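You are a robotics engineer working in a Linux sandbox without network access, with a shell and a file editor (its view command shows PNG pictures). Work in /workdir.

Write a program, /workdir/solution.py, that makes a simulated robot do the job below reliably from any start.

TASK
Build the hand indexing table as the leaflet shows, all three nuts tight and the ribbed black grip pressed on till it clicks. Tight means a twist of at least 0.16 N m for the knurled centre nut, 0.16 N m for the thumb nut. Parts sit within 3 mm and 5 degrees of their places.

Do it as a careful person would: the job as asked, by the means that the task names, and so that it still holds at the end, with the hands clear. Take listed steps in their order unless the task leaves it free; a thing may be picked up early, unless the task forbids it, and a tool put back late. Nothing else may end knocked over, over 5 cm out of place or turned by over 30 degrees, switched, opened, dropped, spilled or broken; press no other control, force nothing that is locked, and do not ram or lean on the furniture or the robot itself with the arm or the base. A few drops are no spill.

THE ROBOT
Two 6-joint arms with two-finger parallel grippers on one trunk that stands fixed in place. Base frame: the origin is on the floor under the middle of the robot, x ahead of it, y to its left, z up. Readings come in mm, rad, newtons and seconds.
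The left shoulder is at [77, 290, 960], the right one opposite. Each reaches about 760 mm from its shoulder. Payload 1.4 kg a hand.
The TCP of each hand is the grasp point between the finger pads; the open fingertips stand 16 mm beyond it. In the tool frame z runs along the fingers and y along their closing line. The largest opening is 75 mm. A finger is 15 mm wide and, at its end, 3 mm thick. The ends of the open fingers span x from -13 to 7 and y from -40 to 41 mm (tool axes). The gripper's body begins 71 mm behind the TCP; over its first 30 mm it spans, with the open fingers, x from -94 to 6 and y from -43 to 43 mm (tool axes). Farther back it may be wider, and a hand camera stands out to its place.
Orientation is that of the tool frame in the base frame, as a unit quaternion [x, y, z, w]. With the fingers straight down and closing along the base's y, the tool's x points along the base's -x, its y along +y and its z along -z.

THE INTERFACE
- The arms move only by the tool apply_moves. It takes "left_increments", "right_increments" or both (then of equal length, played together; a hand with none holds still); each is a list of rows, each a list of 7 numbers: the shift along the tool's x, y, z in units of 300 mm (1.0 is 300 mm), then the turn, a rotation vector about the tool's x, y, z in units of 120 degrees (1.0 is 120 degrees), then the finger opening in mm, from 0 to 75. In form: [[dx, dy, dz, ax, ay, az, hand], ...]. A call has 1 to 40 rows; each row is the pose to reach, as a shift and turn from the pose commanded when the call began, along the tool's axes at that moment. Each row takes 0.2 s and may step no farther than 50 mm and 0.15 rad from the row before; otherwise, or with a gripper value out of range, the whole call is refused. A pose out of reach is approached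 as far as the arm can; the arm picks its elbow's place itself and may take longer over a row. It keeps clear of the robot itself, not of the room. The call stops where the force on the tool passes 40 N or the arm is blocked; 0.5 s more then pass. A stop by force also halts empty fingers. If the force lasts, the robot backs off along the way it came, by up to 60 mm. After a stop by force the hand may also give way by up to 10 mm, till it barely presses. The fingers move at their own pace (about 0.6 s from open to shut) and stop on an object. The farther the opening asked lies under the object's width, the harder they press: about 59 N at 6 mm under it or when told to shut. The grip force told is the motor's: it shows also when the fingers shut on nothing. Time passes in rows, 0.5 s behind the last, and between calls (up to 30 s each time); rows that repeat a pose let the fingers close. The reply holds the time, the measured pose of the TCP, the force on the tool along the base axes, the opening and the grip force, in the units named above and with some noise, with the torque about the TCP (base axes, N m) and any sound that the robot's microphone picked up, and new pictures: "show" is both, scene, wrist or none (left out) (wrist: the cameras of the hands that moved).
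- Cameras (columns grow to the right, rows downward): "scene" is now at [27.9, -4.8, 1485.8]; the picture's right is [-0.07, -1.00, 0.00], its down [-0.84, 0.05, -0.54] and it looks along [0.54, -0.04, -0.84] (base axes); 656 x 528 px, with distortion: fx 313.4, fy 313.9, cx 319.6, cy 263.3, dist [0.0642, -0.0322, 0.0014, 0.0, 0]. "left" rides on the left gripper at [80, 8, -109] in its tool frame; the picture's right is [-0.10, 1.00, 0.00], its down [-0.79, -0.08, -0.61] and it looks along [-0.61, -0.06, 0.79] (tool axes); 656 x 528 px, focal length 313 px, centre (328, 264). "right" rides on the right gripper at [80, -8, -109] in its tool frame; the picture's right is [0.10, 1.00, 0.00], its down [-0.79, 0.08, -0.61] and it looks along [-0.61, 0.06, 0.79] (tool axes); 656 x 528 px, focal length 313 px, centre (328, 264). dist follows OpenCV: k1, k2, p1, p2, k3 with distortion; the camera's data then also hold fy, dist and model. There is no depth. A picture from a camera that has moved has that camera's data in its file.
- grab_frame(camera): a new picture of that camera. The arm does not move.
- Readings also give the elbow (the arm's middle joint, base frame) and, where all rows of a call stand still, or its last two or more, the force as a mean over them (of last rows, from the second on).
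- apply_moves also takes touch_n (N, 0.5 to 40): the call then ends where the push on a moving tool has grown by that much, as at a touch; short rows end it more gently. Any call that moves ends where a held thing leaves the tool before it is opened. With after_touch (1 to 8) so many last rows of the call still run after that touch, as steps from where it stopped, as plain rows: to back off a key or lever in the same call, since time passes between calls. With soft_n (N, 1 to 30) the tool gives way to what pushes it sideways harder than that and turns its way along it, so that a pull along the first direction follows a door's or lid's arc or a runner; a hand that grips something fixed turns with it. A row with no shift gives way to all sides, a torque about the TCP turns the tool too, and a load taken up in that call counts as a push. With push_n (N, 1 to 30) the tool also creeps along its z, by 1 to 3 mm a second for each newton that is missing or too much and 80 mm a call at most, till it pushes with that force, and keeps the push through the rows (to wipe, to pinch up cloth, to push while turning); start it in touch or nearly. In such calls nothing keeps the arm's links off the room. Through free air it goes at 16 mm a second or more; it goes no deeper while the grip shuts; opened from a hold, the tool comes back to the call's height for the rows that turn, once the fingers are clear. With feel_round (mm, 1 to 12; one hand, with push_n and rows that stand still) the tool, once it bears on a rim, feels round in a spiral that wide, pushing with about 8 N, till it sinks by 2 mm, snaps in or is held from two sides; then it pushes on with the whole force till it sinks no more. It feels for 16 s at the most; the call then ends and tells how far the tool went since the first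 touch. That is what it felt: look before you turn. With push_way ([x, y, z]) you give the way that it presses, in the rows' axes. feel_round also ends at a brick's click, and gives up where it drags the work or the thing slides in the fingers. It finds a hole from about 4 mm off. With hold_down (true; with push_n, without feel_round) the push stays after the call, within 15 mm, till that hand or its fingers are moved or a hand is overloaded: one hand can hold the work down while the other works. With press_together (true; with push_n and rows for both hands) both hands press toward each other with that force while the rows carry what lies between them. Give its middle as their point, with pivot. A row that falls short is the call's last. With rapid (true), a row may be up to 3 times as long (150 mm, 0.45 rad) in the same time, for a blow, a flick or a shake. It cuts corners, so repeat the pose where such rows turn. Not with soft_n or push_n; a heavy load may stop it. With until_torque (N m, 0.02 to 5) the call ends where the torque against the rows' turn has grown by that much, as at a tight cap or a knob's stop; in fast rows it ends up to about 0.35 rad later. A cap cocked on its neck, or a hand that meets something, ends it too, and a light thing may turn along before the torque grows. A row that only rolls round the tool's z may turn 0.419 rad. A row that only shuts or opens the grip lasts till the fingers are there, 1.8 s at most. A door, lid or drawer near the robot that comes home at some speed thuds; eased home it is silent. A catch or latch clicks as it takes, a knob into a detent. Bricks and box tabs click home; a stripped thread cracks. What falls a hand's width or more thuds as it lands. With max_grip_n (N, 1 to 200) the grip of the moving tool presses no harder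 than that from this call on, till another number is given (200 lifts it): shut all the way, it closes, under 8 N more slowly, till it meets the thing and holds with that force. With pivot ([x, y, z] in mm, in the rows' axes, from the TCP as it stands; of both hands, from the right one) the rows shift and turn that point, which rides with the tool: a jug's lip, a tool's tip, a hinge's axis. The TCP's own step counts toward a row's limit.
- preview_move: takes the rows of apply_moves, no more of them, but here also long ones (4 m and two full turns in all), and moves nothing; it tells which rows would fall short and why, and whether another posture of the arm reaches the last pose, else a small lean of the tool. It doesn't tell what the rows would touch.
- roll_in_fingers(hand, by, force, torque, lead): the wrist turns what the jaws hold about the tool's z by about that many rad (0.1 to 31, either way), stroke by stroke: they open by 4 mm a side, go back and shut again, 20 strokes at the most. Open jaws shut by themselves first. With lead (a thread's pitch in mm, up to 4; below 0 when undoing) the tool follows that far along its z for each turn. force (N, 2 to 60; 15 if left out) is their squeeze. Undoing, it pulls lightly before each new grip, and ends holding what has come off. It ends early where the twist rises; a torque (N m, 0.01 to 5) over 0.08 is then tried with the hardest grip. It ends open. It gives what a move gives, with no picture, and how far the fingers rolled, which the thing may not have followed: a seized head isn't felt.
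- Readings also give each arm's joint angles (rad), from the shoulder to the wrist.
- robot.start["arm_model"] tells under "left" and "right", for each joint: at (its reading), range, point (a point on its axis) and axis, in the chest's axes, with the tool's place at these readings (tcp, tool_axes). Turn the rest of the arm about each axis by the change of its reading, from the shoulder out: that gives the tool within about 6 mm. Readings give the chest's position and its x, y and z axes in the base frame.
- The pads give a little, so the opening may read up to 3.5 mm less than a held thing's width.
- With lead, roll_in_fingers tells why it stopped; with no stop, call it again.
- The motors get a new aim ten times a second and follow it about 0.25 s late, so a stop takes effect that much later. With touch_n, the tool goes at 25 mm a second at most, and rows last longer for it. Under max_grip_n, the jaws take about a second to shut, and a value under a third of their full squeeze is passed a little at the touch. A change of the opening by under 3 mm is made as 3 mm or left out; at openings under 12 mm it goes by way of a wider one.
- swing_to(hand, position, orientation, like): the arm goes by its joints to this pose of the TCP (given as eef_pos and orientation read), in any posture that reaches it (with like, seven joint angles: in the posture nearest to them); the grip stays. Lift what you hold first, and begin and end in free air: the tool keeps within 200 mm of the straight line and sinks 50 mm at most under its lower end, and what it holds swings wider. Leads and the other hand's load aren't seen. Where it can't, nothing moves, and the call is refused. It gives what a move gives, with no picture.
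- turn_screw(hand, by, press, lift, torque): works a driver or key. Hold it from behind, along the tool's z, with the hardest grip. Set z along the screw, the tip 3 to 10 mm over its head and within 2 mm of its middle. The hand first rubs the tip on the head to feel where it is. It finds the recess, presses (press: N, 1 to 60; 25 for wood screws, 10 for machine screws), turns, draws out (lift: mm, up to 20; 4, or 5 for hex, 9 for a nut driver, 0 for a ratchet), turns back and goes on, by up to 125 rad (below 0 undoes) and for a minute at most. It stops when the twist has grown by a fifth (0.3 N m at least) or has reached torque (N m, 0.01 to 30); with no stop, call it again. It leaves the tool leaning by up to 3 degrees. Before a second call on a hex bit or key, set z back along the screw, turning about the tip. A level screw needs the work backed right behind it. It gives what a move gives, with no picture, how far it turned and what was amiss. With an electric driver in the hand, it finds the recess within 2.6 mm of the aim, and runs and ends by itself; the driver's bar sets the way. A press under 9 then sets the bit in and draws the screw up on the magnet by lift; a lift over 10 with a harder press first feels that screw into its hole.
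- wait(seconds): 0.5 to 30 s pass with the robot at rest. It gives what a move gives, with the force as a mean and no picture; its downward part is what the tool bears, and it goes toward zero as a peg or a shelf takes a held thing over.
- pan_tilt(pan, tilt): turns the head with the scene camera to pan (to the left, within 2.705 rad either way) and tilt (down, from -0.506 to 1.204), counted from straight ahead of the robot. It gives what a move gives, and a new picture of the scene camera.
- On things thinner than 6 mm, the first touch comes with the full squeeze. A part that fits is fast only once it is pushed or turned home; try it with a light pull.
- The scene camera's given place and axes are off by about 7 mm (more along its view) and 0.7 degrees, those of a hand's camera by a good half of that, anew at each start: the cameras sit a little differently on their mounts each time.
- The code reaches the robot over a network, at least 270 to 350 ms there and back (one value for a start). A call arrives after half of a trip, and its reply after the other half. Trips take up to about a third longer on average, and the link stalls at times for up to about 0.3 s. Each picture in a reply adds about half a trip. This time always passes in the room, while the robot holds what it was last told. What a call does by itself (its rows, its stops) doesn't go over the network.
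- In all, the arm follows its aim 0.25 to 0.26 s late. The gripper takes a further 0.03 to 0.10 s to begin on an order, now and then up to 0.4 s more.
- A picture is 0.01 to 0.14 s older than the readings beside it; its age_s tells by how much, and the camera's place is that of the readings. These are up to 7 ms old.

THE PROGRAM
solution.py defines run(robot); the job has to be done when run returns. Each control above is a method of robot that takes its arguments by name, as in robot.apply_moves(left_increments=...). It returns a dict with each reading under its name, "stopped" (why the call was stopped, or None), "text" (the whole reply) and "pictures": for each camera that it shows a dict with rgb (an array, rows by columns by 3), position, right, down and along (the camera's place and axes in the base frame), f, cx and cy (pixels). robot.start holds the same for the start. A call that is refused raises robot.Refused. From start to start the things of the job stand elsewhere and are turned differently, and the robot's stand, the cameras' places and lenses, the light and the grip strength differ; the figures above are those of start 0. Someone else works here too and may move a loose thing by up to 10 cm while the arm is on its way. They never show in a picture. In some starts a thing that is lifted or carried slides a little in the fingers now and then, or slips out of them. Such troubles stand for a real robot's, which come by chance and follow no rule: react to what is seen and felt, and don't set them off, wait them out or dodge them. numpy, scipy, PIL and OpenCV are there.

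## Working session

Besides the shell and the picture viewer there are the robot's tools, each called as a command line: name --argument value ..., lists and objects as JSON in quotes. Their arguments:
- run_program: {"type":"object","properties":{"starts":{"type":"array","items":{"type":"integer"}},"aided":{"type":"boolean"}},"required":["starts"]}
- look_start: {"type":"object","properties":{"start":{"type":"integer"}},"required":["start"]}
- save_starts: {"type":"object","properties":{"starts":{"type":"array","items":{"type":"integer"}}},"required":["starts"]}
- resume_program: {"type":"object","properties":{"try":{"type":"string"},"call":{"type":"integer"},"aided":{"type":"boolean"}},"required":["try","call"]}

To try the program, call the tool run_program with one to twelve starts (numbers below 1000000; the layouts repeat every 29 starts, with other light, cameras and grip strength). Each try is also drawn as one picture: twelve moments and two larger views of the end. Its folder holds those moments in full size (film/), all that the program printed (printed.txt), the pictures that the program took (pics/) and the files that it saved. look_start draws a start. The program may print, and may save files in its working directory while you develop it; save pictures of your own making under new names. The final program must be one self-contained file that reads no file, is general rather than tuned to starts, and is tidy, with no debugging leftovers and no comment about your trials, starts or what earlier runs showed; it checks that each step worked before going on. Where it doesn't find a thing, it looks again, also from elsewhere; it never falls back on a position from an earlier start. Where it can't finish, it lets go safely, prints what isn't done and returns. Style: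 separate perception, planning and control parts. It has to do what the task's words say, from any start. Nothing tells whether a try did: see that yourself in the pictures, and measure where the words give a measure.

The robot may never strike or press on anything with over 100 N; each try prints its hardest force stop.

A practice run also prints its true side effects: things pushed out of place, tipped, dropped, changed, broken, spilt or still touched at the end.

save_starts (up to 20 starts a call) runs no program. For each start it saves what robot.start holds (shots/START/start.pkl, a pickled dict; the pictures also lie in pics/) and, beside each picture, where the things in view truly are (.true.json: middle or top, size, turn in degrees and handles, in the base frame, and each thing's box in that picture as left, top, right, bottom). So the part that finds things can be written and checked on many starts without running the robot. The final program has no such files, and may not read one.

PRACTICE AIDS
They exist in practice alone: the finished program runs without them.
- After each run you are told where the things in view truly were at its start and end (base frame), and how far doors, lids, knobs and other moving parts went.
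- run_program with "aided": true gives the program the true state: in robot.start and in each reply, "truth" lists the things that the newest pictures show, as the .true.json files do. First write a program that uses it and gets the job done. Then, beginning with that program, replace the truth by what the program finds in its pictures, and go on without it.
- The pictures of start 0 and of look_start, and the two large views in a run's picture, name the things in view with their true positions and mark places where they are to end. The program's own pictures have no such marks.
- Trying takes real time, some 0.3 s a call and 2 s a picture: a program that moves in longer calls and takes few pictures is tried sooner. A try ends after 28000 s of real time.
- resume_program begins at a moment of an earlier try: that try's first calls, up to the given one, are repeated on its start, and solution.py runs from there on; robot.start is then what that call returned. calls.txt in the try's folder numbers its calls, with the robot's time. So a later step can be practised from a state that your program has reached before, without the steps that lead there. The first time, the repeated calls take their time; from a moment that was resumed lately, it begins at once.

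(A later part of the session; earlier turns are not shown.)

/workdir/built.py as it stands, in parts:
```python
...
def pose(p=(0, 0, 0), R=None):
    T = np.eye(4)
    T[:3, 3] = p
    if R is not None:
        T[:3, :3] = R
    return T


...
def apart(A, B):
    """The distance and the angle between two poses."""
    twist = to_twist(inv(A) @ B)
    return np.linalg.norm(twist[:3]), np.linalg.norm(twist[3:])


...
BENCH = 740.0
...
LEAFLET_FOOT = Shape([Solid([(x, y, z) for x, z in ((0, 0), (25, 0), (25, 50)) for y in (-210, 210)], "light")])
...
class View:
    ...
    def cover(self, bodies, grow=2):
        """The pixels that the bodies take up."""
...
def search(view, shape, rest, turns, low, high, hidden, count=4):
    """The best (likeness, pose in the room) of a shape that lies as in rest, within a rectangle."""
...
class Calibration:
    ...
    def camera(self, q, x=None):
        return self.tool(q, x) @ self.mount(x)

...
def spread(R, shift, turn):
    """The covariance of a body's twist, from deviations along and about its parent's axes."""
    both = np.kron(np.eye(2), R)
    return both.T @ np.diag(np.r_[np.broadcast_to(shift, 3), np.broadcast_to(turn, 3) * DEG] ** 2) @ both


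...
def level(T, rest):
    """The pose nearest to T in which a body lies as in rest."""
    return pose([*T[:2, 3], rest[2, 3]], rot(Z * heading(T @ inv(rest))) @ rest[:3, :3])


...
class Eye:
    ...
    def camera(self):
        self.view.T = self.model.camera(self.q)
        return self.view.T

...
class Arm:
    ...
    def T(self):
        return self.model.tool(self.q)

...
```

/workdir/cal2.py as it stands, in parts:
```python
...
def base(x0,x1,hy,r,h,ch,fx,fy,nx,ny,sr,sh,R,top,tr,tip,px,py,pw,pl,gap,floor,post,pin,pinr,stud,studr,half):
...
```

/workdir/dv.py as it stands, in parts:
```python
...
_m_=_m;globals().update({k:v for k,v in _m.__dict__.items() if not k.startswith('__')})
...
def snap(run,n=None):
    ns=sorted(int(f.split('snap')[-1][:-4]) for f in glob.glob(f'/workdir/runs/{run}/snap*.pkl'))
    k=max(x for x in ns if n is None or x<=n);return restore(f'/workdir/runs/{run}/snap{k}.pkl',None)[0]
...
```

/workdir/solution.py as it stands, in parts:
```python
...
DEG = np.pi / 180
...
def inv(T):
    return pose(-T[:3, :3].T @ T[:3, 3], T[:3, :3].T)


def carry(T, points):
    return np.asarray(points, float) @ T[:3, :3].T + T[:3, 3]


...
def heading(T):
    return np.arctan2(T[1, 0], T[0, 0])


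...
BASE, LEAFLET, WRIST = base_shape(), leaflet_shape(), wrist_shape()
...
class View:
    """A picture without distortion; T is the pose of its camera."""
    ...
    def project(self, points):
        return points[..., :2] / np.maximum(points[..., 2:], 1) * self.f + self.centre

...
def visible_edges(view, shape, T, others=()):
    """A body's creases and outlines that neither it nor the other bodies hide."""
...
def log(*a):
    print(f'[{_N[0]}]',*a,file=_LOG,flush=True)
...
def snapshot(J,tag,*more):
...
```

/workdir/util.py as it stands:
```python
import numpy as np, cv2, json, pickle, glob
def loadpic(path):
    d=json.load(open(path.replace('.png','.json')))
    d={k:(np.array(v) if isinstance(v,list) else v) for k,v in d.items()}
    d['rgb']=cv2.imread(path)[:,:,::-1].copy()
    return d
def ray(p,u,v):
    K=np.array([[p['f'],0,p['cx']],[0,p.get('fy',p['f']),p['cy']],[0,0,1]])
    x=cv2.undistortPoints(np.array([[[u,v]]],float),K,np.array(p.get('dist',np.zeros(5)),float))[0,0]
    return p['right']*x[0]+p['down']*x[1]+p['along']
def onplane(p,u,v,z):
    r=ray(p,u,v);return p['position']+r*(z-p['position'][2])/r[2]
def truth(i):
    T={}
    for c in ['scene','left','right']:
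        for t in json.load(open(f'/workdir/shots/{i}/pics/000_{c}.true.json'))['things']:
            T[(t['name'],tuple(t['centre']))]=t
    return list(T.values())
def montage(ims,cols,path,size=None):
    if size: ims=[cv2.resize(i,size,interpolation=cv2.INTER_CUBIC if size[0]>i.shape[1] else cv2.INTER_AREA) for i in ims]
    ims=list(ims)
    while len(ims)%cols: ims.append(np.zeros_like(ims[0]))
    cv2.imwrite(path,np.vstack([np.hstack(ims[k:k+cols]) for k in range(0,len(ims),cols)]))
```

```bash
cd /workdir && cat src/j_job.py dbg.py x9.py lw.py
```

```text
# ======================================================================================
# The job: the leaflet's steps in their order, each taken up again after a trouble
# ======================================================================================

ATTEMPTS = 6


class Job:
    def __init__(self, robot):
        self.robot, self.world = robot, World()
        self.hands = Hands(robot, self.world)

    def overview(self, pan=0.05, tilt=1.0):
        view = View(self.robot.pan_tilt(pan=pan, tilt=tilt)["pictures"]["scene"])
        return view, [body for arm in self.hands.arms for body in arm.bodies()]

    def get_ready(self):
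        for arm in self.hands.arms:
            Eye(arm, View(self.robot.start["pictures"][arm.side]), self.world).see_hand()
            arm.glide([arm.model.joints(self.hands.park_pose(arm))], 75)
        for pan, tilt in ((0.05, 1.0), (0.25, 0.9), (-0.2, 0.9), (0.05, 0.75)):
            view, hands = self.overview(pan, tilt)
            if self.world.find_fixtures(view, hands):
                break
        else:
            raise Trouble("the table's base and the leaflet aren't to be seen")
        self.world.survey(view, hands)
        for arm in self.hands.arms:
            self.calibrate(arm)
            self.hands.park()

    def calibrate(self, arm):
        """Lets a hand look at the base from several sides."""
        target, good = carry(self.world.base, [-15, 0, 15]), 0
        for yaw, distance in ((0, 270), (0, 230), (60, 230), (25, 210), (-60, 230), (-25, 210), (0, 200), (40, 250)):
            planner = self.hands.planner(arm)
            views = [planner.outlook(target, distance, yaw, lean) for lean in range(5 + 15 * (good % 2), 50, 5)]
            views = [T for T in views if np.isfinite(planner.strain(T)) and planner.clearance(T, 75) > 8]
            if views and good < 5:
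                self.hands.travel(arm, views[0], 75)
                eye = Eye(arm, arm.view(), self.world)
                good += eye.see_base()
                eye.see_hand()
        if good < 3:
            raise Trouble(f"the {arm.side} camera doesn't make out the base")

    def find(self, part):
        """Looks for a part whose place isn't known."""
        self.hands.park()
        self.world.survey(*self.overview())
        eye = part.T is not None and self.hands.look_at(part.T[:3, 3])
        if not (eye and eye.see_part(part, 30)):
            part.lose(part.last)
            raise Trouble("it isn't to be found")

    def recover(self):
        """Gets the hands out into free air, and empty."""
        for arm in self.hands.arms:
            if arm.load:
                place = arm.T @ arm.load.T
                with suppress(Stopped):
                    arm.fingers(0)
                if arm.width < arm.load.width - 6:
                    arm.load.part.lose(place)
                    arm.load = None
            self.hands.back_out(arm)
            if arm.load:
                laying = self.hands.strategist.laying(arm)
                if laying is None:
                    raise Trouble("there is no place to lay it down")
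                self.hands.lay(arm, *laying)

    def check_seat(self, arm, part, height=0.0):
        """Makes sure by sight that a part sits on its seat, or no higher over it than given."""
        seat, seen = part.seat, None
        for yaw in (None, 50, -50):
            eye = self.hands.look(arm) if yaw is None else self.hands.look_at(seat[:3, 3], yaw)
            short = eye and eye.see_seated(part)
            log('   seat', part.kind.name, short)
            if short is not None and short < height + 2.5:
                return
            T = eye and eye.see_near(part, shifted(seat, -part.kind.way * (short or 0)))
            seen = seen if T is None else T
        part.lose(seat)
        part.T = seen
        raise Trouble("it isn't seen on its seat" if seen is None else "it doesn't sit right")

    def install(self, plan):
        """Takes the held part to its seat and leaves it there."""
        hands, arm, part, goal = self.hands, plan.arm, plan.part, plan.goal
        kind = part.kind
        for attempt in range(3):
            if attempt or np.linalg.norm(np.cross((goal - arm.T @ arm.load.T)[:3, 3], kind.way)) > 3:
                hands.back_out(arm)
                hands.present(arm, plan.place, goal)
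            arm.exit = plan.place._replace(T=shifted(goal @ inv(arm.load.T), -kind.way * (kind.entry + 8)))
            try:
                (hands.start_nut if kind.squeeze else hands.press_on if kind is GRIP else hands.feed)(arm, goal)
                break
            except Miss as miss:
                log('MISS', miss)
                if attempt == 2:
                    raise
        part.seat, part.rest = goal, None
        hands.release(arm, plan.place._replace(back=Z) if kind.squeeze else plan.place, goal)
        self.check_seat(arm, part, kind.entry if kind.squeeze else 0)

    def advance(self, parts):
        """Does the next thing that brings one of some like parts nearer to being fitted."""
        started = [part for part in parts if part.seat is not None]
        lost = [part for part in parts if part.T is None]
        if started:
            arm = self.hands.tighten(started[0])
            self.hands.back_out(arm)
            self.check_seat(arm, started[0])
            started[0].fitted = True
        elif lost:
            self.find(lost[0])
        else:
            plan = self.hands.strategist.fetch(parts)
            if plan is None:
                raise Trouble("there is no way to take it")
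            plan = self.hands.hover(plan)
            part = plan.part
            log('==', part.kind.name, plan.arm.side, 'final' if plan.final else 'STAGE', 'lean %.0f' % (np.arccos(min(1, -plan.pick.T[2, 2])) / DEG), 't', plan.arm.reply['time'])
            part.mishaps.update({plan.arm.side: 0.4, part.kind.grasps.index(plan.grasp): 0.6})
            self.hands.grasp(plan)
            if plan.final:
                self.install(plan)
                part.fitted = not part.kind.squeeze
            else:
                self.hands.back_out(plan.arm)
                self.hands.lay(plan.arm, plan.place, plan.goal)
            part.mishaps.clear()

    def fit(self, kind):
        """Fits all parts of a kind."""
        troubles, muddled = 0, False
        while parts := [part for part in self.world.parts if part.kind is kind and not part.fitted]:
            try:
                if muddled:
                    self.recover()
                    muddled = False
                self.advance(parts)
                snapshot(self, kind.name)
            except Trouble as trouble:
                print(f"{kind.name}: {trouble}")
                log('TROUBLE', trouble)
                troubles, muddled = troubles + 1, True
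                if troubles > ATTEMPTS:
                    raise

    def withdraw(self):
        """Leaves nothing in the fingers and takes the hands away from the table."""
        for _ in range(3):
            with suppress(Trouble):
                self.recover()
                self.hands.park()
                return


def run(robot):
    job = Job(robot)
    with suppress(Trouble):
        job.get_ready()
        for kind in STEPS:
            job.fit(kind)
    job.withdraw()
    missing = [part.kind.name for part in job.world.parts if not part.fitted]
    print("Not fitted: " + ", ".join(missing) if missing else "The table is built.")


# ---------------- development only ----------------
import pickle as _pk, time as _tm, os as _os
np.set_printoptions(suppress=True,precision=2,linewidth=200)
_LOG=open('log.txt','a');_FITS=[];_N=[0];_REP=[]
def log(*a):
    print(f'[{_N[0]}]',*a,file=_LOG,flush=True)
_name={id(BASE):'base',id(LEAFLET):'leaflet'}
for _k in STEPS:
    _name[id(_k.shape)]=_k.name
    if _k.holder: _name[id(_k.holder[1])]=_k.name+'+'
def _draw(view,items,size=420):
    pts=[view.project(carry(T,visible_edges(view,s,T,o)[:,:3])) for s,T,o in items]
    al=np.vstack(pts)
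    if len(al): c=(al.max(0)+al.min(0))/2;r=int(np.ptp(al,axis=0).max()/2+25)
    else: c=view.centre;r=328
    k=size/(2*r);M=np.array([[-k,0,size/2+k*c[0]],[0,-k,size/2+k*c[1]]])
    im=cv2.warpAffine((255*(view.rgb[:,:,::-1]/255)**.8).astype(np.uint8),M,(size,size),flags=cv2.INTER_CUBIC)
    for p,col in zip(pts,[(255,0,255),(255,255,0),(0,0,255),(255,0,0)]*5):
        for q in p@M[:,:2].T+M[:,2]: cv2.circle(im,tuple((q*16).astype(int).tolist()),11,col,-1,cv2.LINE_AA,4)
    return im
_locate=locate;_seen=[]
def locate(view,shape,guess,cov,others=(),reach=12):
    f=_locate(view,shape,guess,cov,others,reach);_seen.append((f,shape,guess,others));return f
def _wrap_eye(name):
    orig=getattr(Eye,name)
    def w(self,*a,**k):
        _seen.clear();t=_tm.process_time();before=self.camera.copy();r=orig(self,*a,**k)
        if _seen:
            f,sh,g,o=max(_seen,key=lambda e:e[0].support*(e[0].count>30))
            if f.count:
                log(name,self.arm.side,_name.get(id(sh)),'ok' if r is not None and r is not False else 'NO','sup',np.array([e[0].support for e in _seen]),'n',f.count,'d',to_twist(inv(g)@f.T)*[1,1,1,57,57,57],'cam moved',(self.camera-before)[:3,3],'%.1fs'%(_tm.process_time()-t))
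                im=_draw(self.view,[(sh,f.T,o)]);cv2.putText(im,f'{_N[0]} {name[4:]} {f.support:.2f}',(3,14),0,.5,(0,0,255),1);cv2.imwrite(f'o{_N[0]:04d}_{name[4:]}.jpg',im)
                _FITS.append(dict(others=[(_name[id(a)],b) for a,b in o if id(a) in _name],n=_N[0],what=name,side=self.arm.side,name=_name.get(id(sh)),T=f.T,support=f.support,cam=self.camera,q=self.q,width=self.arm.width,mount=self.model.mount(),ok=r is not None and r is not False))
        return r
    setattr(Eye,name,w)
for _n in [n for n in dir(Eye) if n.startswith('see_')]: _wrap_eye(_n)
class _Spy:
    def __init__(s,r): s.r=r;s.start=r.start;s.Refused=r.Refused
    def __getattr__(s,n):
        f=getattr(s.r,n)
        def w(**k):
            rep=f(**k)
            if n!='preview_move': _N[0]+=1
            _REP.append((n,k,{a:(b if a!='pictures' else {c:{x:y for x,y in p.items() if x!='rgb'} for c,p in b.items()}) for a,b in rep.items()}))
            odd={a:b for a,b in rep.items() if b is not None and not a.startswith(('left_','right_','chest','head','left joints','right joints')) and a not in('text','time','pictures','taken','stops so far') and not a.startswith('stopped in')}
            if odd: log(n,odd)
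            return rep
        return w
def snapshot(J,tag,*more):
    r=J.robot
    class P(_pk.Pickler):
        def persistent_id(s,o):
            if o is r: return ('r',0)
            if isinstance(o,Kind): return ('k',o.name)
            if isinstance(o,Shape):
                for k in STEPS:
                    if k.holder and o is k.holder[0]: return ('h',k.name)
            if isinstance(o,type) and o.__name__ in globals() and o.__module__==Arm.__module__: return ('c',o.__name__)
    P(open(f'snap{_N[0]}.pkl','wb')).dump((J,_N[0],more));log('snapshot',tag)
def restore(path,robot):
    class U(_pk.Unpickler):
        def persistent_load(s,p):
            if p[0]=='r': return robot
            if p[0]=='c': return globals()[p[1]]
            k=[k for k in STEPS if k.name==p[1]][0];return k if p[0]=='k' else k.holder[0]
    J,_N[0],more=U(open(path,'rb')).load()
    return (J,*more)
def finish():
    _pk.dump((_FITS,_REP),open('dbg.pkl','wb'))
def state(arm,seated,tag):
    log(tag,'pos',(arm.T-seated)[:3,3],'tilt',rotvec(arm.T[:3,:3]@seated[:3,:3].T)/DEG,'F',arm.reply[arm.side+'_wrist_force'],'w',arm.width)
_settle=Arm.settle
def _s(self,T,opening=None):
    _settle(self,T,opening);q=self.model.joints(T)
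    a=self.chain.torques(self.q,self.point,-Z)/STIFFNESS/FRICTION
    log('  settle',self.side[0],'err',(self.T-T)[:3,3].round(1),'extra weight %.2f'%(a@((self.q-q)/FRICTION)/(a@a)),'w',self.width)
Arm.settle=_s

_run=run
def run(robot):
    robot=_Spy(robot)
    try:
        if RESUME:
            J,=restore(RESUME,robot);Job.__init__=lambda self,r:self.__dict__.update(J.__dict__)
        _run(robot)
    except Exception:
        import traceback;print(traceback.format_exc()[-500:]);log(traceback.format_exc()[-700:])
    finish()
_ready=Job.get_ready
def _r(self):
    if not RESUME: _ready(self);snapshot(self,'ready')
Job.get_ready=_r

def tips(P,point):
    Rs=np.array([rot(Z*P.azimuth(point))@rot(-Y*l*DEG)@rot(X*s*DEG)@rot(Z*r*DEG)@np.diag([-1.,1,-1]) for l in range(-20,66,5) for s in(-25,0,25) for r in range(-105,106,15)])
    tip=np.c_[-0.25-6.25*np.tanh(6*Rs[:,2,0]),-2.8*np.tanh(6*Rs[:,2,1]),np.full(len(Rs),15.5)]
    return np.array([pose(point-R@t,R) for R,t in zip(Rs,tip)])
def drag(J,part,at,by,N):
    H=J.hands;eye=H.look_at(part.T[:3,3]) if np.linalg.norm(part.T[:2,3])<700 else None
    if eye: eye.see_part(part,30)
    point=carry(part.T,at);best=None
    by=by(part.T) if callable(by) else np.array(by,float)
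    for P in H.strategist.planners(part):
        tools=tips(P,point)
        opts=sorted((c+2*(np.arccos(min(1,-tools[k,2,2]))/0.7)**2,k) for k,c in P.ranked(tools,shifted(tools,by),shifted(tools,25*Z)))
        for c,k in opts:
            if all(P.clearance(shifted(tools[k],by*s),0)>5 for s in(0,.5,1)):
                if not best or c<best[0]: best=(c,P.arm,tools[k])
                break
    c,arm,T=best;hold=inv(part.T)@T
    log('DRAG',part.kind.name,arm.side,'lean',np.arccos(-T[2,2])/DEG,'q',arm.model.joints(T)/DEG,'from',part.T[:3,3],heading(part.T)/DEG,'by',by)
    H.park(but=arm);H.travel(arm,shifted(T,-60*T[:3,2]+10*Z),75)
    before=part.T
    if H.look(arm).see_part(part,30): T=shifted(T,carry(part.T,at)-point)
    arm.settle(shifted(T,14*Z-8*T[:3,2]),0);H.look(arm)
    arm.line(shifted(T,5*Z),4);arm.line(shifted(T,-1*Z),2)
    arm.play(np.array([arm.model.joints(T)]*3),push=-N*Z);state(arm,T,'pressed');H.look(arm)
    path=arm.model.joints(np.array([shifted(T,by*s) for s in np.linspace(0,1,int(np.linalg.norm(by)/3))]))
    for half in np.array_split(path,2):
        arm.play(arm.lead(half),push=-N*Z+0.4*N*unit(by));state(arm,arm.model.tool(half[-1]),'dragged');H.look(arm)
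    moved=(arm.T-T)[:3,3]*[1,1,0];arm.play(np.array([arm.q]*2));arm.line(shifted(arm.T,15*Z),4);arm.line(shifted(arm.T,-50*T[:3,2]+10*Z),opening=75)
    start=part.T;part.T=shifted(part.T,moved/2);ok=H.look(arm).see_part(part,70)
    log('RESULT',ok,'finger',moved,'part',(part.T-start)[:3,3],(heading(part.T)-heading(start))/DEG);print(part.kind.name,ok,moved,(part.T-start)[:3,3])
def _fit(J,kind):
    if kind is not BEARING: return
    near=lambda x,y:min(J.world.parts,key=lambda p:np.linalg.norm(p.T[:2,3]-[x,y]))
    toward=lambda T:-T[:3,0]*np.sign(T[0,0])*70
    for p,at,by,N in((near(761,-100),(0,0,15.4),toward,1.5),(near(535,2),(0,0,15.4),lambda T:T[:3,1]*np.sign(-T[1,1])*40,1.5),(near(400,-177),(0,0,10),(-30,40,0),1.5),(near(443,162),(0,0,14),(-20,-45,0),1.5),(near(372,303),(-16,0,17),(-50,0,0),4)):
        try: drag(J,p,at,by,N)
        except Trouble as t: print(t);J.recover()
Job.fit=_fit
# offline worlds of the 29 layouts
from dv import *
LAY=pickle.load(open('/workdir/lay29.pkl','rb'));KIND={k.name:k for k in STEPS}
lean=lambda T:int(round(np.arccos(min(1,-T[2,2]))/DEG))
def world(i):
    d=pickle.load(open(f'/workdir/shots/{i}/start.pkl','rb'));L=LAY[i];W=World();W.base,W.leaflet=L['base'],L['leaflet']
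    arms=[types.SimpleNamespace(side=s,model=Calibration(Chain(d['arm_model'][s],pose(d['chest position'])),np.eye(4))) for s in('left','right')]
    for n,T in L['items']:
        k=KIND[n];p=[p for p in W.parts if p.kind is k and p.T is None][0];p.T=T;p.in_holder=k.holder is not None;p.rest=pose(BENCH*Z)@(pose(k.holder[2]*Z) if k.holder else k.rests[0])
    return W,arms
def build_upto(W,kind):
    for q in W.parts:
        if STEPS.index(q.kind)<STEPS.index(kind):
            if q.in_holder: W.clutter.append((q.kind.holder[0],q.T))
            q.in_holder=False;q.seat=q.T=W.open_seats(q)[0];q.fitted=True
```

View /workdir/start0/pics/000_scene.png

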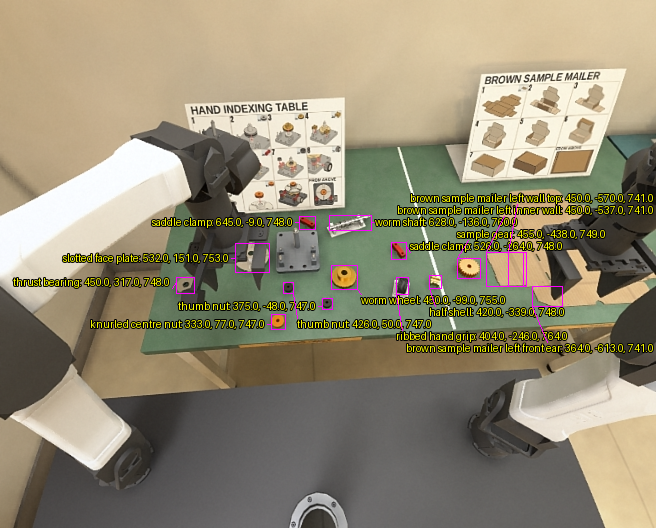

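```bash
cd /workdir && cat dv.py pv.py mo.py lg.sh; ls runs | tr '\n' ' '; ls shots | tr '\n' ' '; ls runs/028_start22 | head -30; ls runs/028_start22/pics | head
```

```text
# offline: the program with its dev tools, and snapshots of tries
import glob,sys,pickle,json,time,types,os
os.makedirs('/tmp/dv',exist_ok=True);_cwd=os.getcwd();os.chdir('/tmp/dv')
_src=''.join(open(f).read() for f in sorted(glob.glob('/workdir/src/*.py')))+open('/workdir/dbg.py').read()
open('/workdir/built.py','w').write(_src)
_m=types.ModuleType('solution');sys.modules['solution']=_m;_m.RESUME=None
exec(compile(_src,'/workdir/built.py','exec'),_m.__dict__);os.chdir(_cwd)
_m_=_m;globals().update({k:v for k,v in _m.__dict__.items() if not k.startswith('__')})
sys.path.insert(0,'/workdir');import util
from util import montage
def snap(run,n=None):
    ns=sorted(int(f.split('snap')[-1][:-4]) for f in glob.glob(f'/workdir/runs/{run}/snap*.pkl'))
    k=max(x for x in ns if n is None or x<=n);return restore(f'/workdir/runs/{run}/snap{k}.pkl',None)[0]
def fits(run): return pickle.load(open(f'/workdir/runs/{run}/dbg.pkl','rb'))
nm={id(BASE):'base',id(LEAFLET):'leaf',id(PLATFORM):'platf',id(WRIST):'wrist',**{id(k.shape):k.name for k in STEPS},**{id(k.holder[j]):k.name+'H' for k in STEPS if k.holder for j in (0,1)}}
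def why(P,T,op):
    r=[]
    for n,sh,m in(('fing',finger_shape(round(op)),0),('wrist',WRIST,6)):
        r.append((round(float(carry(T,sh.corners)[:,2].min()-BENCH-m),1),n,'bench'))
        for o,w in P.bodies: r.append((round(float(gap(sh,T,o,w,25)-m),1),n,nm.get(id(o))))
    return min(r,key=lambda e:e[0])
_pc={}
def picfiles(run):
    if run not in _pc:
        d=f'/workdir/runs/{run}';F,R=fits(run);js={}
        for j in sorted(glob.glob(d+'/pics/*.json')):
            if 'true' not in j: js[tuple(np.round(json.load(open(j))['position'],1))]=j[:-5]+'.png'
        calls=[(n,r) for n,k,r in R if n!='preview_move'];n0=int(open(d+'/calls.txt').read().split('\n')[-2].split()[0])-len(calls)
        _pc[run]={n0+k+1:(c,js[tuple(np.round(p['position'],1))],r) for k,(n,r) in enumerate(calls) for c,p in r['pictures'].items()}
    return _pc[run]
def eye_at(J,run,n):
    side,f,_=picfiles(run)[n];arm=J.hands.arms[side=='right']
    F,R=fits(run);arm.width=[x for x in F if x['n']==n][0]['width']
    v=View(util.loadpic(f));arm.q=arm.chain.inverse(v.T@inv(arm.model.nominal_mount));e=Eye(arm,v,J.world);e.see_base();return e
# pv.py run lo hi [cols]: the raw pictures of these calls
from dv import *
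run=sys.argv[1];pf=picfiles(run)
ns=[int(x) for x in sys.argv[2].split(',')] if ',' in sys.argv[2] else [n for n in pf if int(sys.argv[2])<=n<=int(sys.argv[3])]
ims=[]
for n in ns:
    n=min(pf,key=lambda k:abs(k-n));im=cv2.imread(pf[n][1]);cv2.putText(im,f'{n} {pf[n][0]}',(5,25),0,.9,(0,0,255),2);ims.append(im)
k=len(ims);cols=1 if k==1 else 2 if k<=4 else 3 if k<=9 else 4;w=min(656,1300//cols)
montage(ims,cols,'m.png',(w,w*528//656));print(ns)
import sys,glob,cv2,numpy as np
from util import montage
d=sys.argv[1] if '/' in sys.argv[1] else sorted(glob.glob(f'runs/{int(sys.argv[1]):03d}_*'))[0]
lo,hi=(int(sys.argv[2]),int(sys.argv[3])) if len(sys.argv)>3 else (0,9999)
pat=sys.argv[4] if len(sys.argv)>4 else ''
fs=[f for f in sorted(glob.glob(d+'/o[0-9]*.jpg')) if lo<=int(f.split('/')[-1][1:5])<=hi and any(p in f.split('/')[-1] for p in pat.split(','))]
n=len(fs);cols=min(n,3 if n<=6 else 4 if n<=12 else 5);sz=420 if n<=6 else 350 if n<=12 else 290
montage([cv2.imread(f) for f in fs[:25]],cols,'m.png',(sz,sz));print(n)
#!/bin/bash
# lg.sh try from to [all]
awk -v a=${2:-0} -v b=${3:-9999} '{n=substr($1,2)+0; if(n>=a&&n<=b)print}' runs/$1/log.txt | if [ -z "$4" ]; then grep -v "see_.* ok\|snapshot\|see_neigh\|settle"; else cat; fi | cut -c1-190
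003_start17 004_start17 005_start17 006_start0 006_start1 006_start10 006_start11 006_start2 006_start3 006_start4 006_start5 006_start6 006_start7 006_start8 006_start9 007_start17 008_start17 009_start17 010_start17 011_start17 012_start17 013_start17 014_start1 014_start14 014_start28 014_start3 015_start28 015_start3 016_start3 017_start3 018_start3 019_start3 020_start1 020_start10 020_start2 020_start3 021_start1 022_start1 023_start1 024_start1 025_start0 025_start14 025_start17 025_start2 026_start30 026_start32 026_start34 026_start36 026_start39 026_start40 026_start42 026_start44 027_start12 027_start16 027_start18 027_start19 027_start20 027_start4 027_start6 027_start8 027_start9 028_start21 028_start22 028_start23 028_start24 028_start25 028_start26 028_start27 028_start28 029_start12 0 1 10 11 12 13 14 15 16 17 18 19 2 20 21 22 23 24 25 26 27 28 3 4 5 6 7 8 9 calls.txt
dbg.pkl
film
film.png
log.txt
o0005_base.jpg
o0007_base.jpg
o0009_base.jpg
o0011_base.jpg
o0013_base.jpg
o0016_base.jpg
o0018_base.jpg
o0020_base.jpg
o0022_base.jpg
o0024_base.jpg
o0027_base.jpg
o0027_neighbours.jpg
o0027_part.jpg
o0029_part.jpg
o0036_base.jpg
o0036_load.jpg
o0038_base.jpg
o0038_load.jpg
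o0045_base.jpg
o0045_load.jpg
o0049_base.jpg
o0049_seated.jpg
o0051_base.jpg
o0051_neighbours.jpg
o0051_part.jpg
000_left.json
000_left.png
000_right.json
000_right.png
000_scene.json
000_scene.png
004_scene.json
004_scene.png
007_left.json
007_left.png
```

```bash
cd /workdir && cat > final.sh <<'E'
#!/bin/bash
# the program without development lines
cd /workdir; cat src/*.py | grep -v '^\s*log(\|^\s*snapshot(' > solution.py; python3 -m py_compile solution.py && echo clean built; awk 'length>120' solution.py | wc -l
E
chmod +x final.sh; cat util.py | head -60; export OMP_NUM_THREADS=1 OPENBLAS_NUM_THREADS=1
cat > lf.py <<'E'
from dv import *
ims=[]
for run in sorted(os.listdir('runs')):
    if run[:3] not in('025','026','027','028'): continue
    J=snap(run,30);v=View(util.loadpic(sorted(glob.glob(f'runs/{run}/pics/*_scene.png'))[1]))
    im=v.rgb[:,:,::-1].copy();W=J.world
    for sh,T in((LEAFLET,W.leaflet),(BASE,W.base)):
        for p in v.project(carry(inv(v.T)@T,visible_edges(v,sh,inv(v.T)@T)[:,:3])): cv2.circle(im,tuple(p.round().astype(int).tolist()),1,(255,0,255),-1)
    im=im[40:380,60:620].copy();cv2.putText(im,run,(5,20),0,.7,(0,0,255),2);ims.append(im)
    print(run,carry(inv(W.base),W.leaflet[:3,3]).round(0),round((heading(W.leaflet)-heading(W.base))/DEG,1),W.base[:2,3].round(0),round(heading(W.base)/DEG))
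montage(ims,5,'m.png',(360,218))
E
python3 lf.py
```

```text
import numpy as np, cv2, json, pickle, glob
def loadpic(path):
    d=json.load(open(path.replace('.png','.json')))
    d={k:(np.array(v) if isinstance(v,list) else v) for k,v in d.items()}
    d['rgb']=cv2.imread(path)[:,:,::-1].copy()
    return d
def ray(p,u,v):
    K=np.array([[p['f'],0,p['cx']],[0,p.get('fy',p['f']),p['cy']],[0,0,1]])
    x=cv2.undistortPoints(np.array([[[u,v]]],float),K,np.array(p.get('dist',np.zeros(5)),float))[0,0]
    return p['right']*x[0]+p['down']*x[1]+p['along']
def onplane(p,u,v,z):
    r=ray(p,u,v);return p['position']+r*(z-p['position'][2])/r[2]
def truth(i):
    T={}
    for c in ['scene','left','right']:
        for t in json.load(open(f'/workdir/shots/{i}/pics/000_{c}.true.json'))['things']:
            T[(t['name'],tuple(t['centre']))]=t
    return list(T.values())
def montage(ims,cols,path,size=None):
    if size: ims=[cv2.resize(i,size,interpolation=cv2.INTER_CUBIC if size[0]>i.shape[1] else cv2.INTER_AREA) for i in ims]
    ims=list(ims)
    while len(ims)%cols: ims.append(np.zeros_like(ims[0]))
    cv2.imwrite(path,np.vstack([np.hstack(ims[k:k+cols]) for k in range(0,len(ims),cols)]))
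025_start0 [150.  58.   0.] 1.0 [557.  24.] 0
025_start14 [182.  -9.   0.] 3.7 [500.  33.] 0
025_start17 [118.  94.   0.] -2.1 [445.  25.] 0
025_start2 [195.  12.   0.] 5.4 [463. 127.] 0
026_start30 [186.  81.   0.] -3.6 [436. -39.] 0
026_start32 [187. -21.   0.] -2.9 [452. 115.] 0
026_start34 [ 163. -128.    0.] 4.7 [460. 157.] 0
026_start36 [165. -16.   0.] -0.5 [463.  76.] 1
026_start39 [ 167. -121.    0.] 3.1 [542.   1.] -1
026_start40 [143. 101.   0.] 0.1 [557. 109.] -1
026_start42 [174.  14.   0.] -2.8 [454. 107.] -1
026_start44 [153.  34.   0.] 0.5 [444.  69.] 0
027_start12 [165. -10.   0.] 8.4 [540. 186.] 0
027_start16 [176. -82.   0.] -3.1 [511.  80.] 0
027_start18 [186. -58.   0.] 5.5 [509.  32.] 0
027_start19 [182.  70.   0.] -6.1 [442.  14.] -1
027_start20 [182. -33.   0.] -6.5 [506.  76.] 1
027_start4 [197. -64.   0.] 3.0 [551. 123.] 0
027_start6 [183.  26.   0.] 3.4 [553.  79.] -1
027_start8 [133. -69.   0.] 3.4 [511. -28.] -1
027_start9 [171. -23.   0.] 14.1 [494.  74.] 0
028_start21 [173. -68.   0.] 4.6 [489. 126.] 0
028_start22 [130.   1.   0.] 4.0 [571. 132.] 1
028_start23 [174.  45.   0.] 11.5 [548.  13.] 0
028_start24 [203.  45.   0.] 3.4 [518. 123.] 0
028_start25 [176.  68.   0.] -3.9 [556. 122.] 0
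028_start26 [145. -39.   0.] 2.6 [461. 173.] 0
028_start27 [187. -93.   0.] -2.0 [513.  39.] 0
028_start28 [143.  88.   0.] 8.7 [446. -26.] 0
```

View /workdir/m.png

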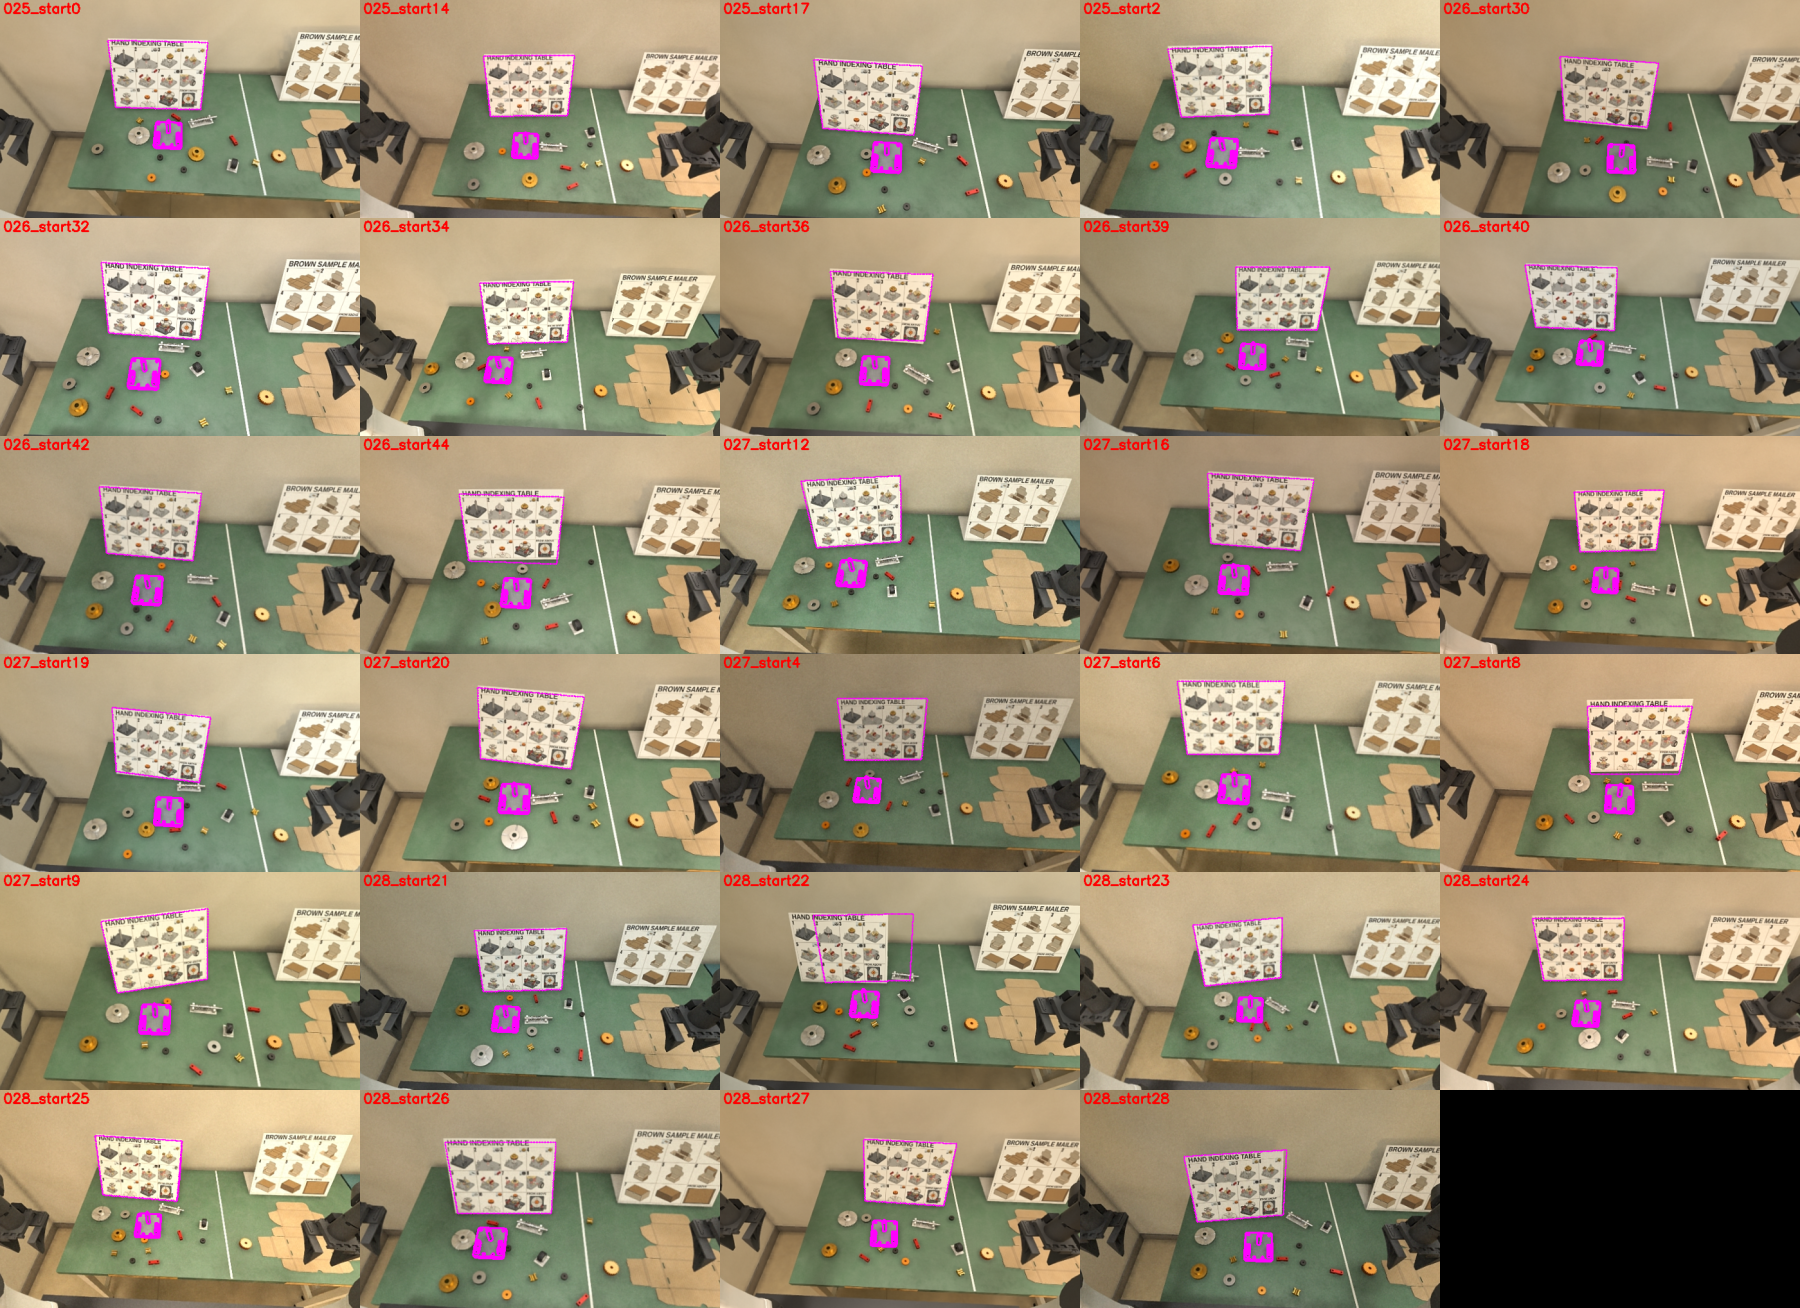

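```bash
cd /workdir && export OMP_NUM_THREADS=1 OPENBLAS_NUM_THREADS=1
cat > lf.py <<'E'
from dv import *
L=_m_._locate if False else sys.modules['solution']._locate
ims=[];out={}
for run in sorted(os.listdir('runs')):
    if run[:3] not in('025','026','027','028'): continue
    J=snap(run,30);v=View(util.loadpic(sorted(glob.glob(f'runs/{run}/pics/*_scene.png'))[1]))
    im=v.rgb[:,:,::-1].copy();W=J.world;camera=inv(v.T);on_bench=pose(BENCH*Z);base=W.base
    t=time.time()
    hidden=v.cover([(BASE,camera@base)])
    found=search(v,LEAFLET_FOOT,on_bench,(-0.4,0.4),base[:2,3]+[60,-350],base[:2,3]+[450,350],hidden,1)
    cov=spread(np.eye(3),[8,15,3],[0.4,0.4,3])
    fs=[L(v,LEAFLET,camera@found[0][1]@pose((x,y,0)),cov,reach=6) for x in(0,20) for y in range(-150,151,30)]
    f=max(fs,key=lambda f:f.support);T=level(v.T@f.T,on_bench)
    other=max([g.support for g in fs if apart(g.T,f.T)[0]>15])
    for p in v.project(carry(camera@T,visible_edges(v,LEAFLET,camera@T)[:,:3])): cv2.circle(im,tuple(p.round().astype(int).tolist()),1,(255,0,255),-1)
    im=im[40:300,160:520].copy();cv2.putText(im,run[9:],(5,20),0,.7,(0,0,255),2);ims.append(im)
    print(run,carry(inv(W.leaflet),T[:3,3]).round(0),round((heading(W.leaflet)-heading(T))/DEG,1),'sup %.2f other %.2f'%(f.support,other),'z %.0f'%((v.T@f.T)[2,3]-BENCH),'%.1fs'%(time.time()-t),carry(inv(T),found[0][1][:3,3]).round(0));out[int(run[9:])%29]=T
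montage(ims,6,'m.png',(270,195));pickle.dump(out,open('leaf29.pkl','wb'))
E
python3 lf.py
```

```text
025_start0 [-4. -0.  0.] 0.0 sup 0.73 other 0.43 z 4 7.3s [-6. -8.  0.]
025_start14 [1. 0. 0.] -0.1 sup 0.73 other 0.53 z -1 6.9s [-14.   2.  -0.]
025_start17 [10. -0.  0.] -0.7 sup 0.67 other 0.53 z 1 6.6s [-13.   1.   0.]
025_start2 [-5.  1.  0.] -0.3 sup 0.72 other 0.43 z 5 6.1s [-2.  9.  0.]
026_start30 [-15.   2.   0.] 2.5 sup 0.64 other 0.61 z 8 6.3s [-1. -2. -0.]
026_start32 [-7.  1.  0.] 2.4 sup 0.69 other 0.66 z 12 7.3s [ 3. -5.  0.]
026_start34 [-3. -1.  0.] 0.3 sup 0.72 other 0.52 z 3 7.5s [-5.  0. -0.]
026_start36 [-15.   8.   0.] 2.5 sup 0.73 other 0.60 z 9 7.3s [ 4. -0.  0.]
026_start39 [-4.  0.  0.] -0.9 sup 0.72 other 0.53 z 7 7.9s [-10.  -3.  -0.]
026_start40 [-1. -0.  0.] 0.0 sup 0.76 other 0.38 z 1 6.5s [-6. -3.  0.]
026_start42 [-1. -0.  0.] -0.1 sup 0.73 other 0.42 z 1 7.2s [-3. -5.  0.]
026_start44 [ 7. -6.  0.] -3.1 sup 0.73 other 0.59 z 14 7.4s [2. 1. 0.]
027_start12 [-5.  1.  0.] -0.3 sup 0.72 other 0.54 z 4 7.6s [-6. -6. -0.]
027_start16 [-4.  0.  0.] -0.2 sup 0.71 other 0.42 z 4 7.3s [-4. -1.  0.]
027_start18 [-3.  0.  0.] -0.5 sup 0.72 other 0.53 z 4 7.5s [-14.  -1.  -0.]
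027_start19 [-9. -2.  0.] -0.3 sup 0.67 other 0.52 z 5 6.2s [-1. -2. -0.]
027_start20 [-5. -0.  0.] 0.1 sup 0.70 other 0.42 z 5 6.2s [ 1.  4. -0.]
027_start4 [0. 1. 0.] 0.1 sup 0.66 other 0.53 z -0 7.2s [-18.  -3.  -0.]
027_start6 [1. 3. 0.] 2.9 sup 0.65 other 0.51 z 3 6.9s [-15.  -5.   0.]
027_start8 [ 21. -11.   0.] -0.6 sup 0.59 other 0.48 z 17 9.0s [-13.  12.   0.]
027_start9 [2. 0. 0.] 0.1 sup 0.70 other 0.69 z -2 7.7s [-7.  3.  0.]
028_start21 [-2.  0.  0.] 0.1 sup 0.70 other 0.53 z 5 7.8s [-2.  2.  0.]
028_start22 [ -5. 115.   0.] 2.9 sup 0.78 other 0.33 z 2 6.9s [  -1. -136.   -0.]
028_start23 [-4. -0.  0.] -1.2 sup 0.69 other 0.52 z 4 6.4s [-4.  2.  0.]
028_start24 [-7.  1.  0.] 0.2 sup 0.74 other 0.43 z 9 5.8s [-5.  0.  0.]
028_start25 [1. 0. 0.] -0.3 sup 0.72 other 0.47 z -1 6.9s [-5.  2. -0.]
028_start26 [-10.   2.   0.] -0.3 sup 0.70 other 0.55 z 13 8.6s [-2.  1.  0.]
028_start27 [ 3. -0.  0.] -0.1 sup 0.77 other 0.52 z -3 8.4s [-6. -2.  0.]
028_start28 [-3. 10.  0.] 0.2 sup 0.70 other 0.54 z 3 7.9s [-2. -3.  0.]
```

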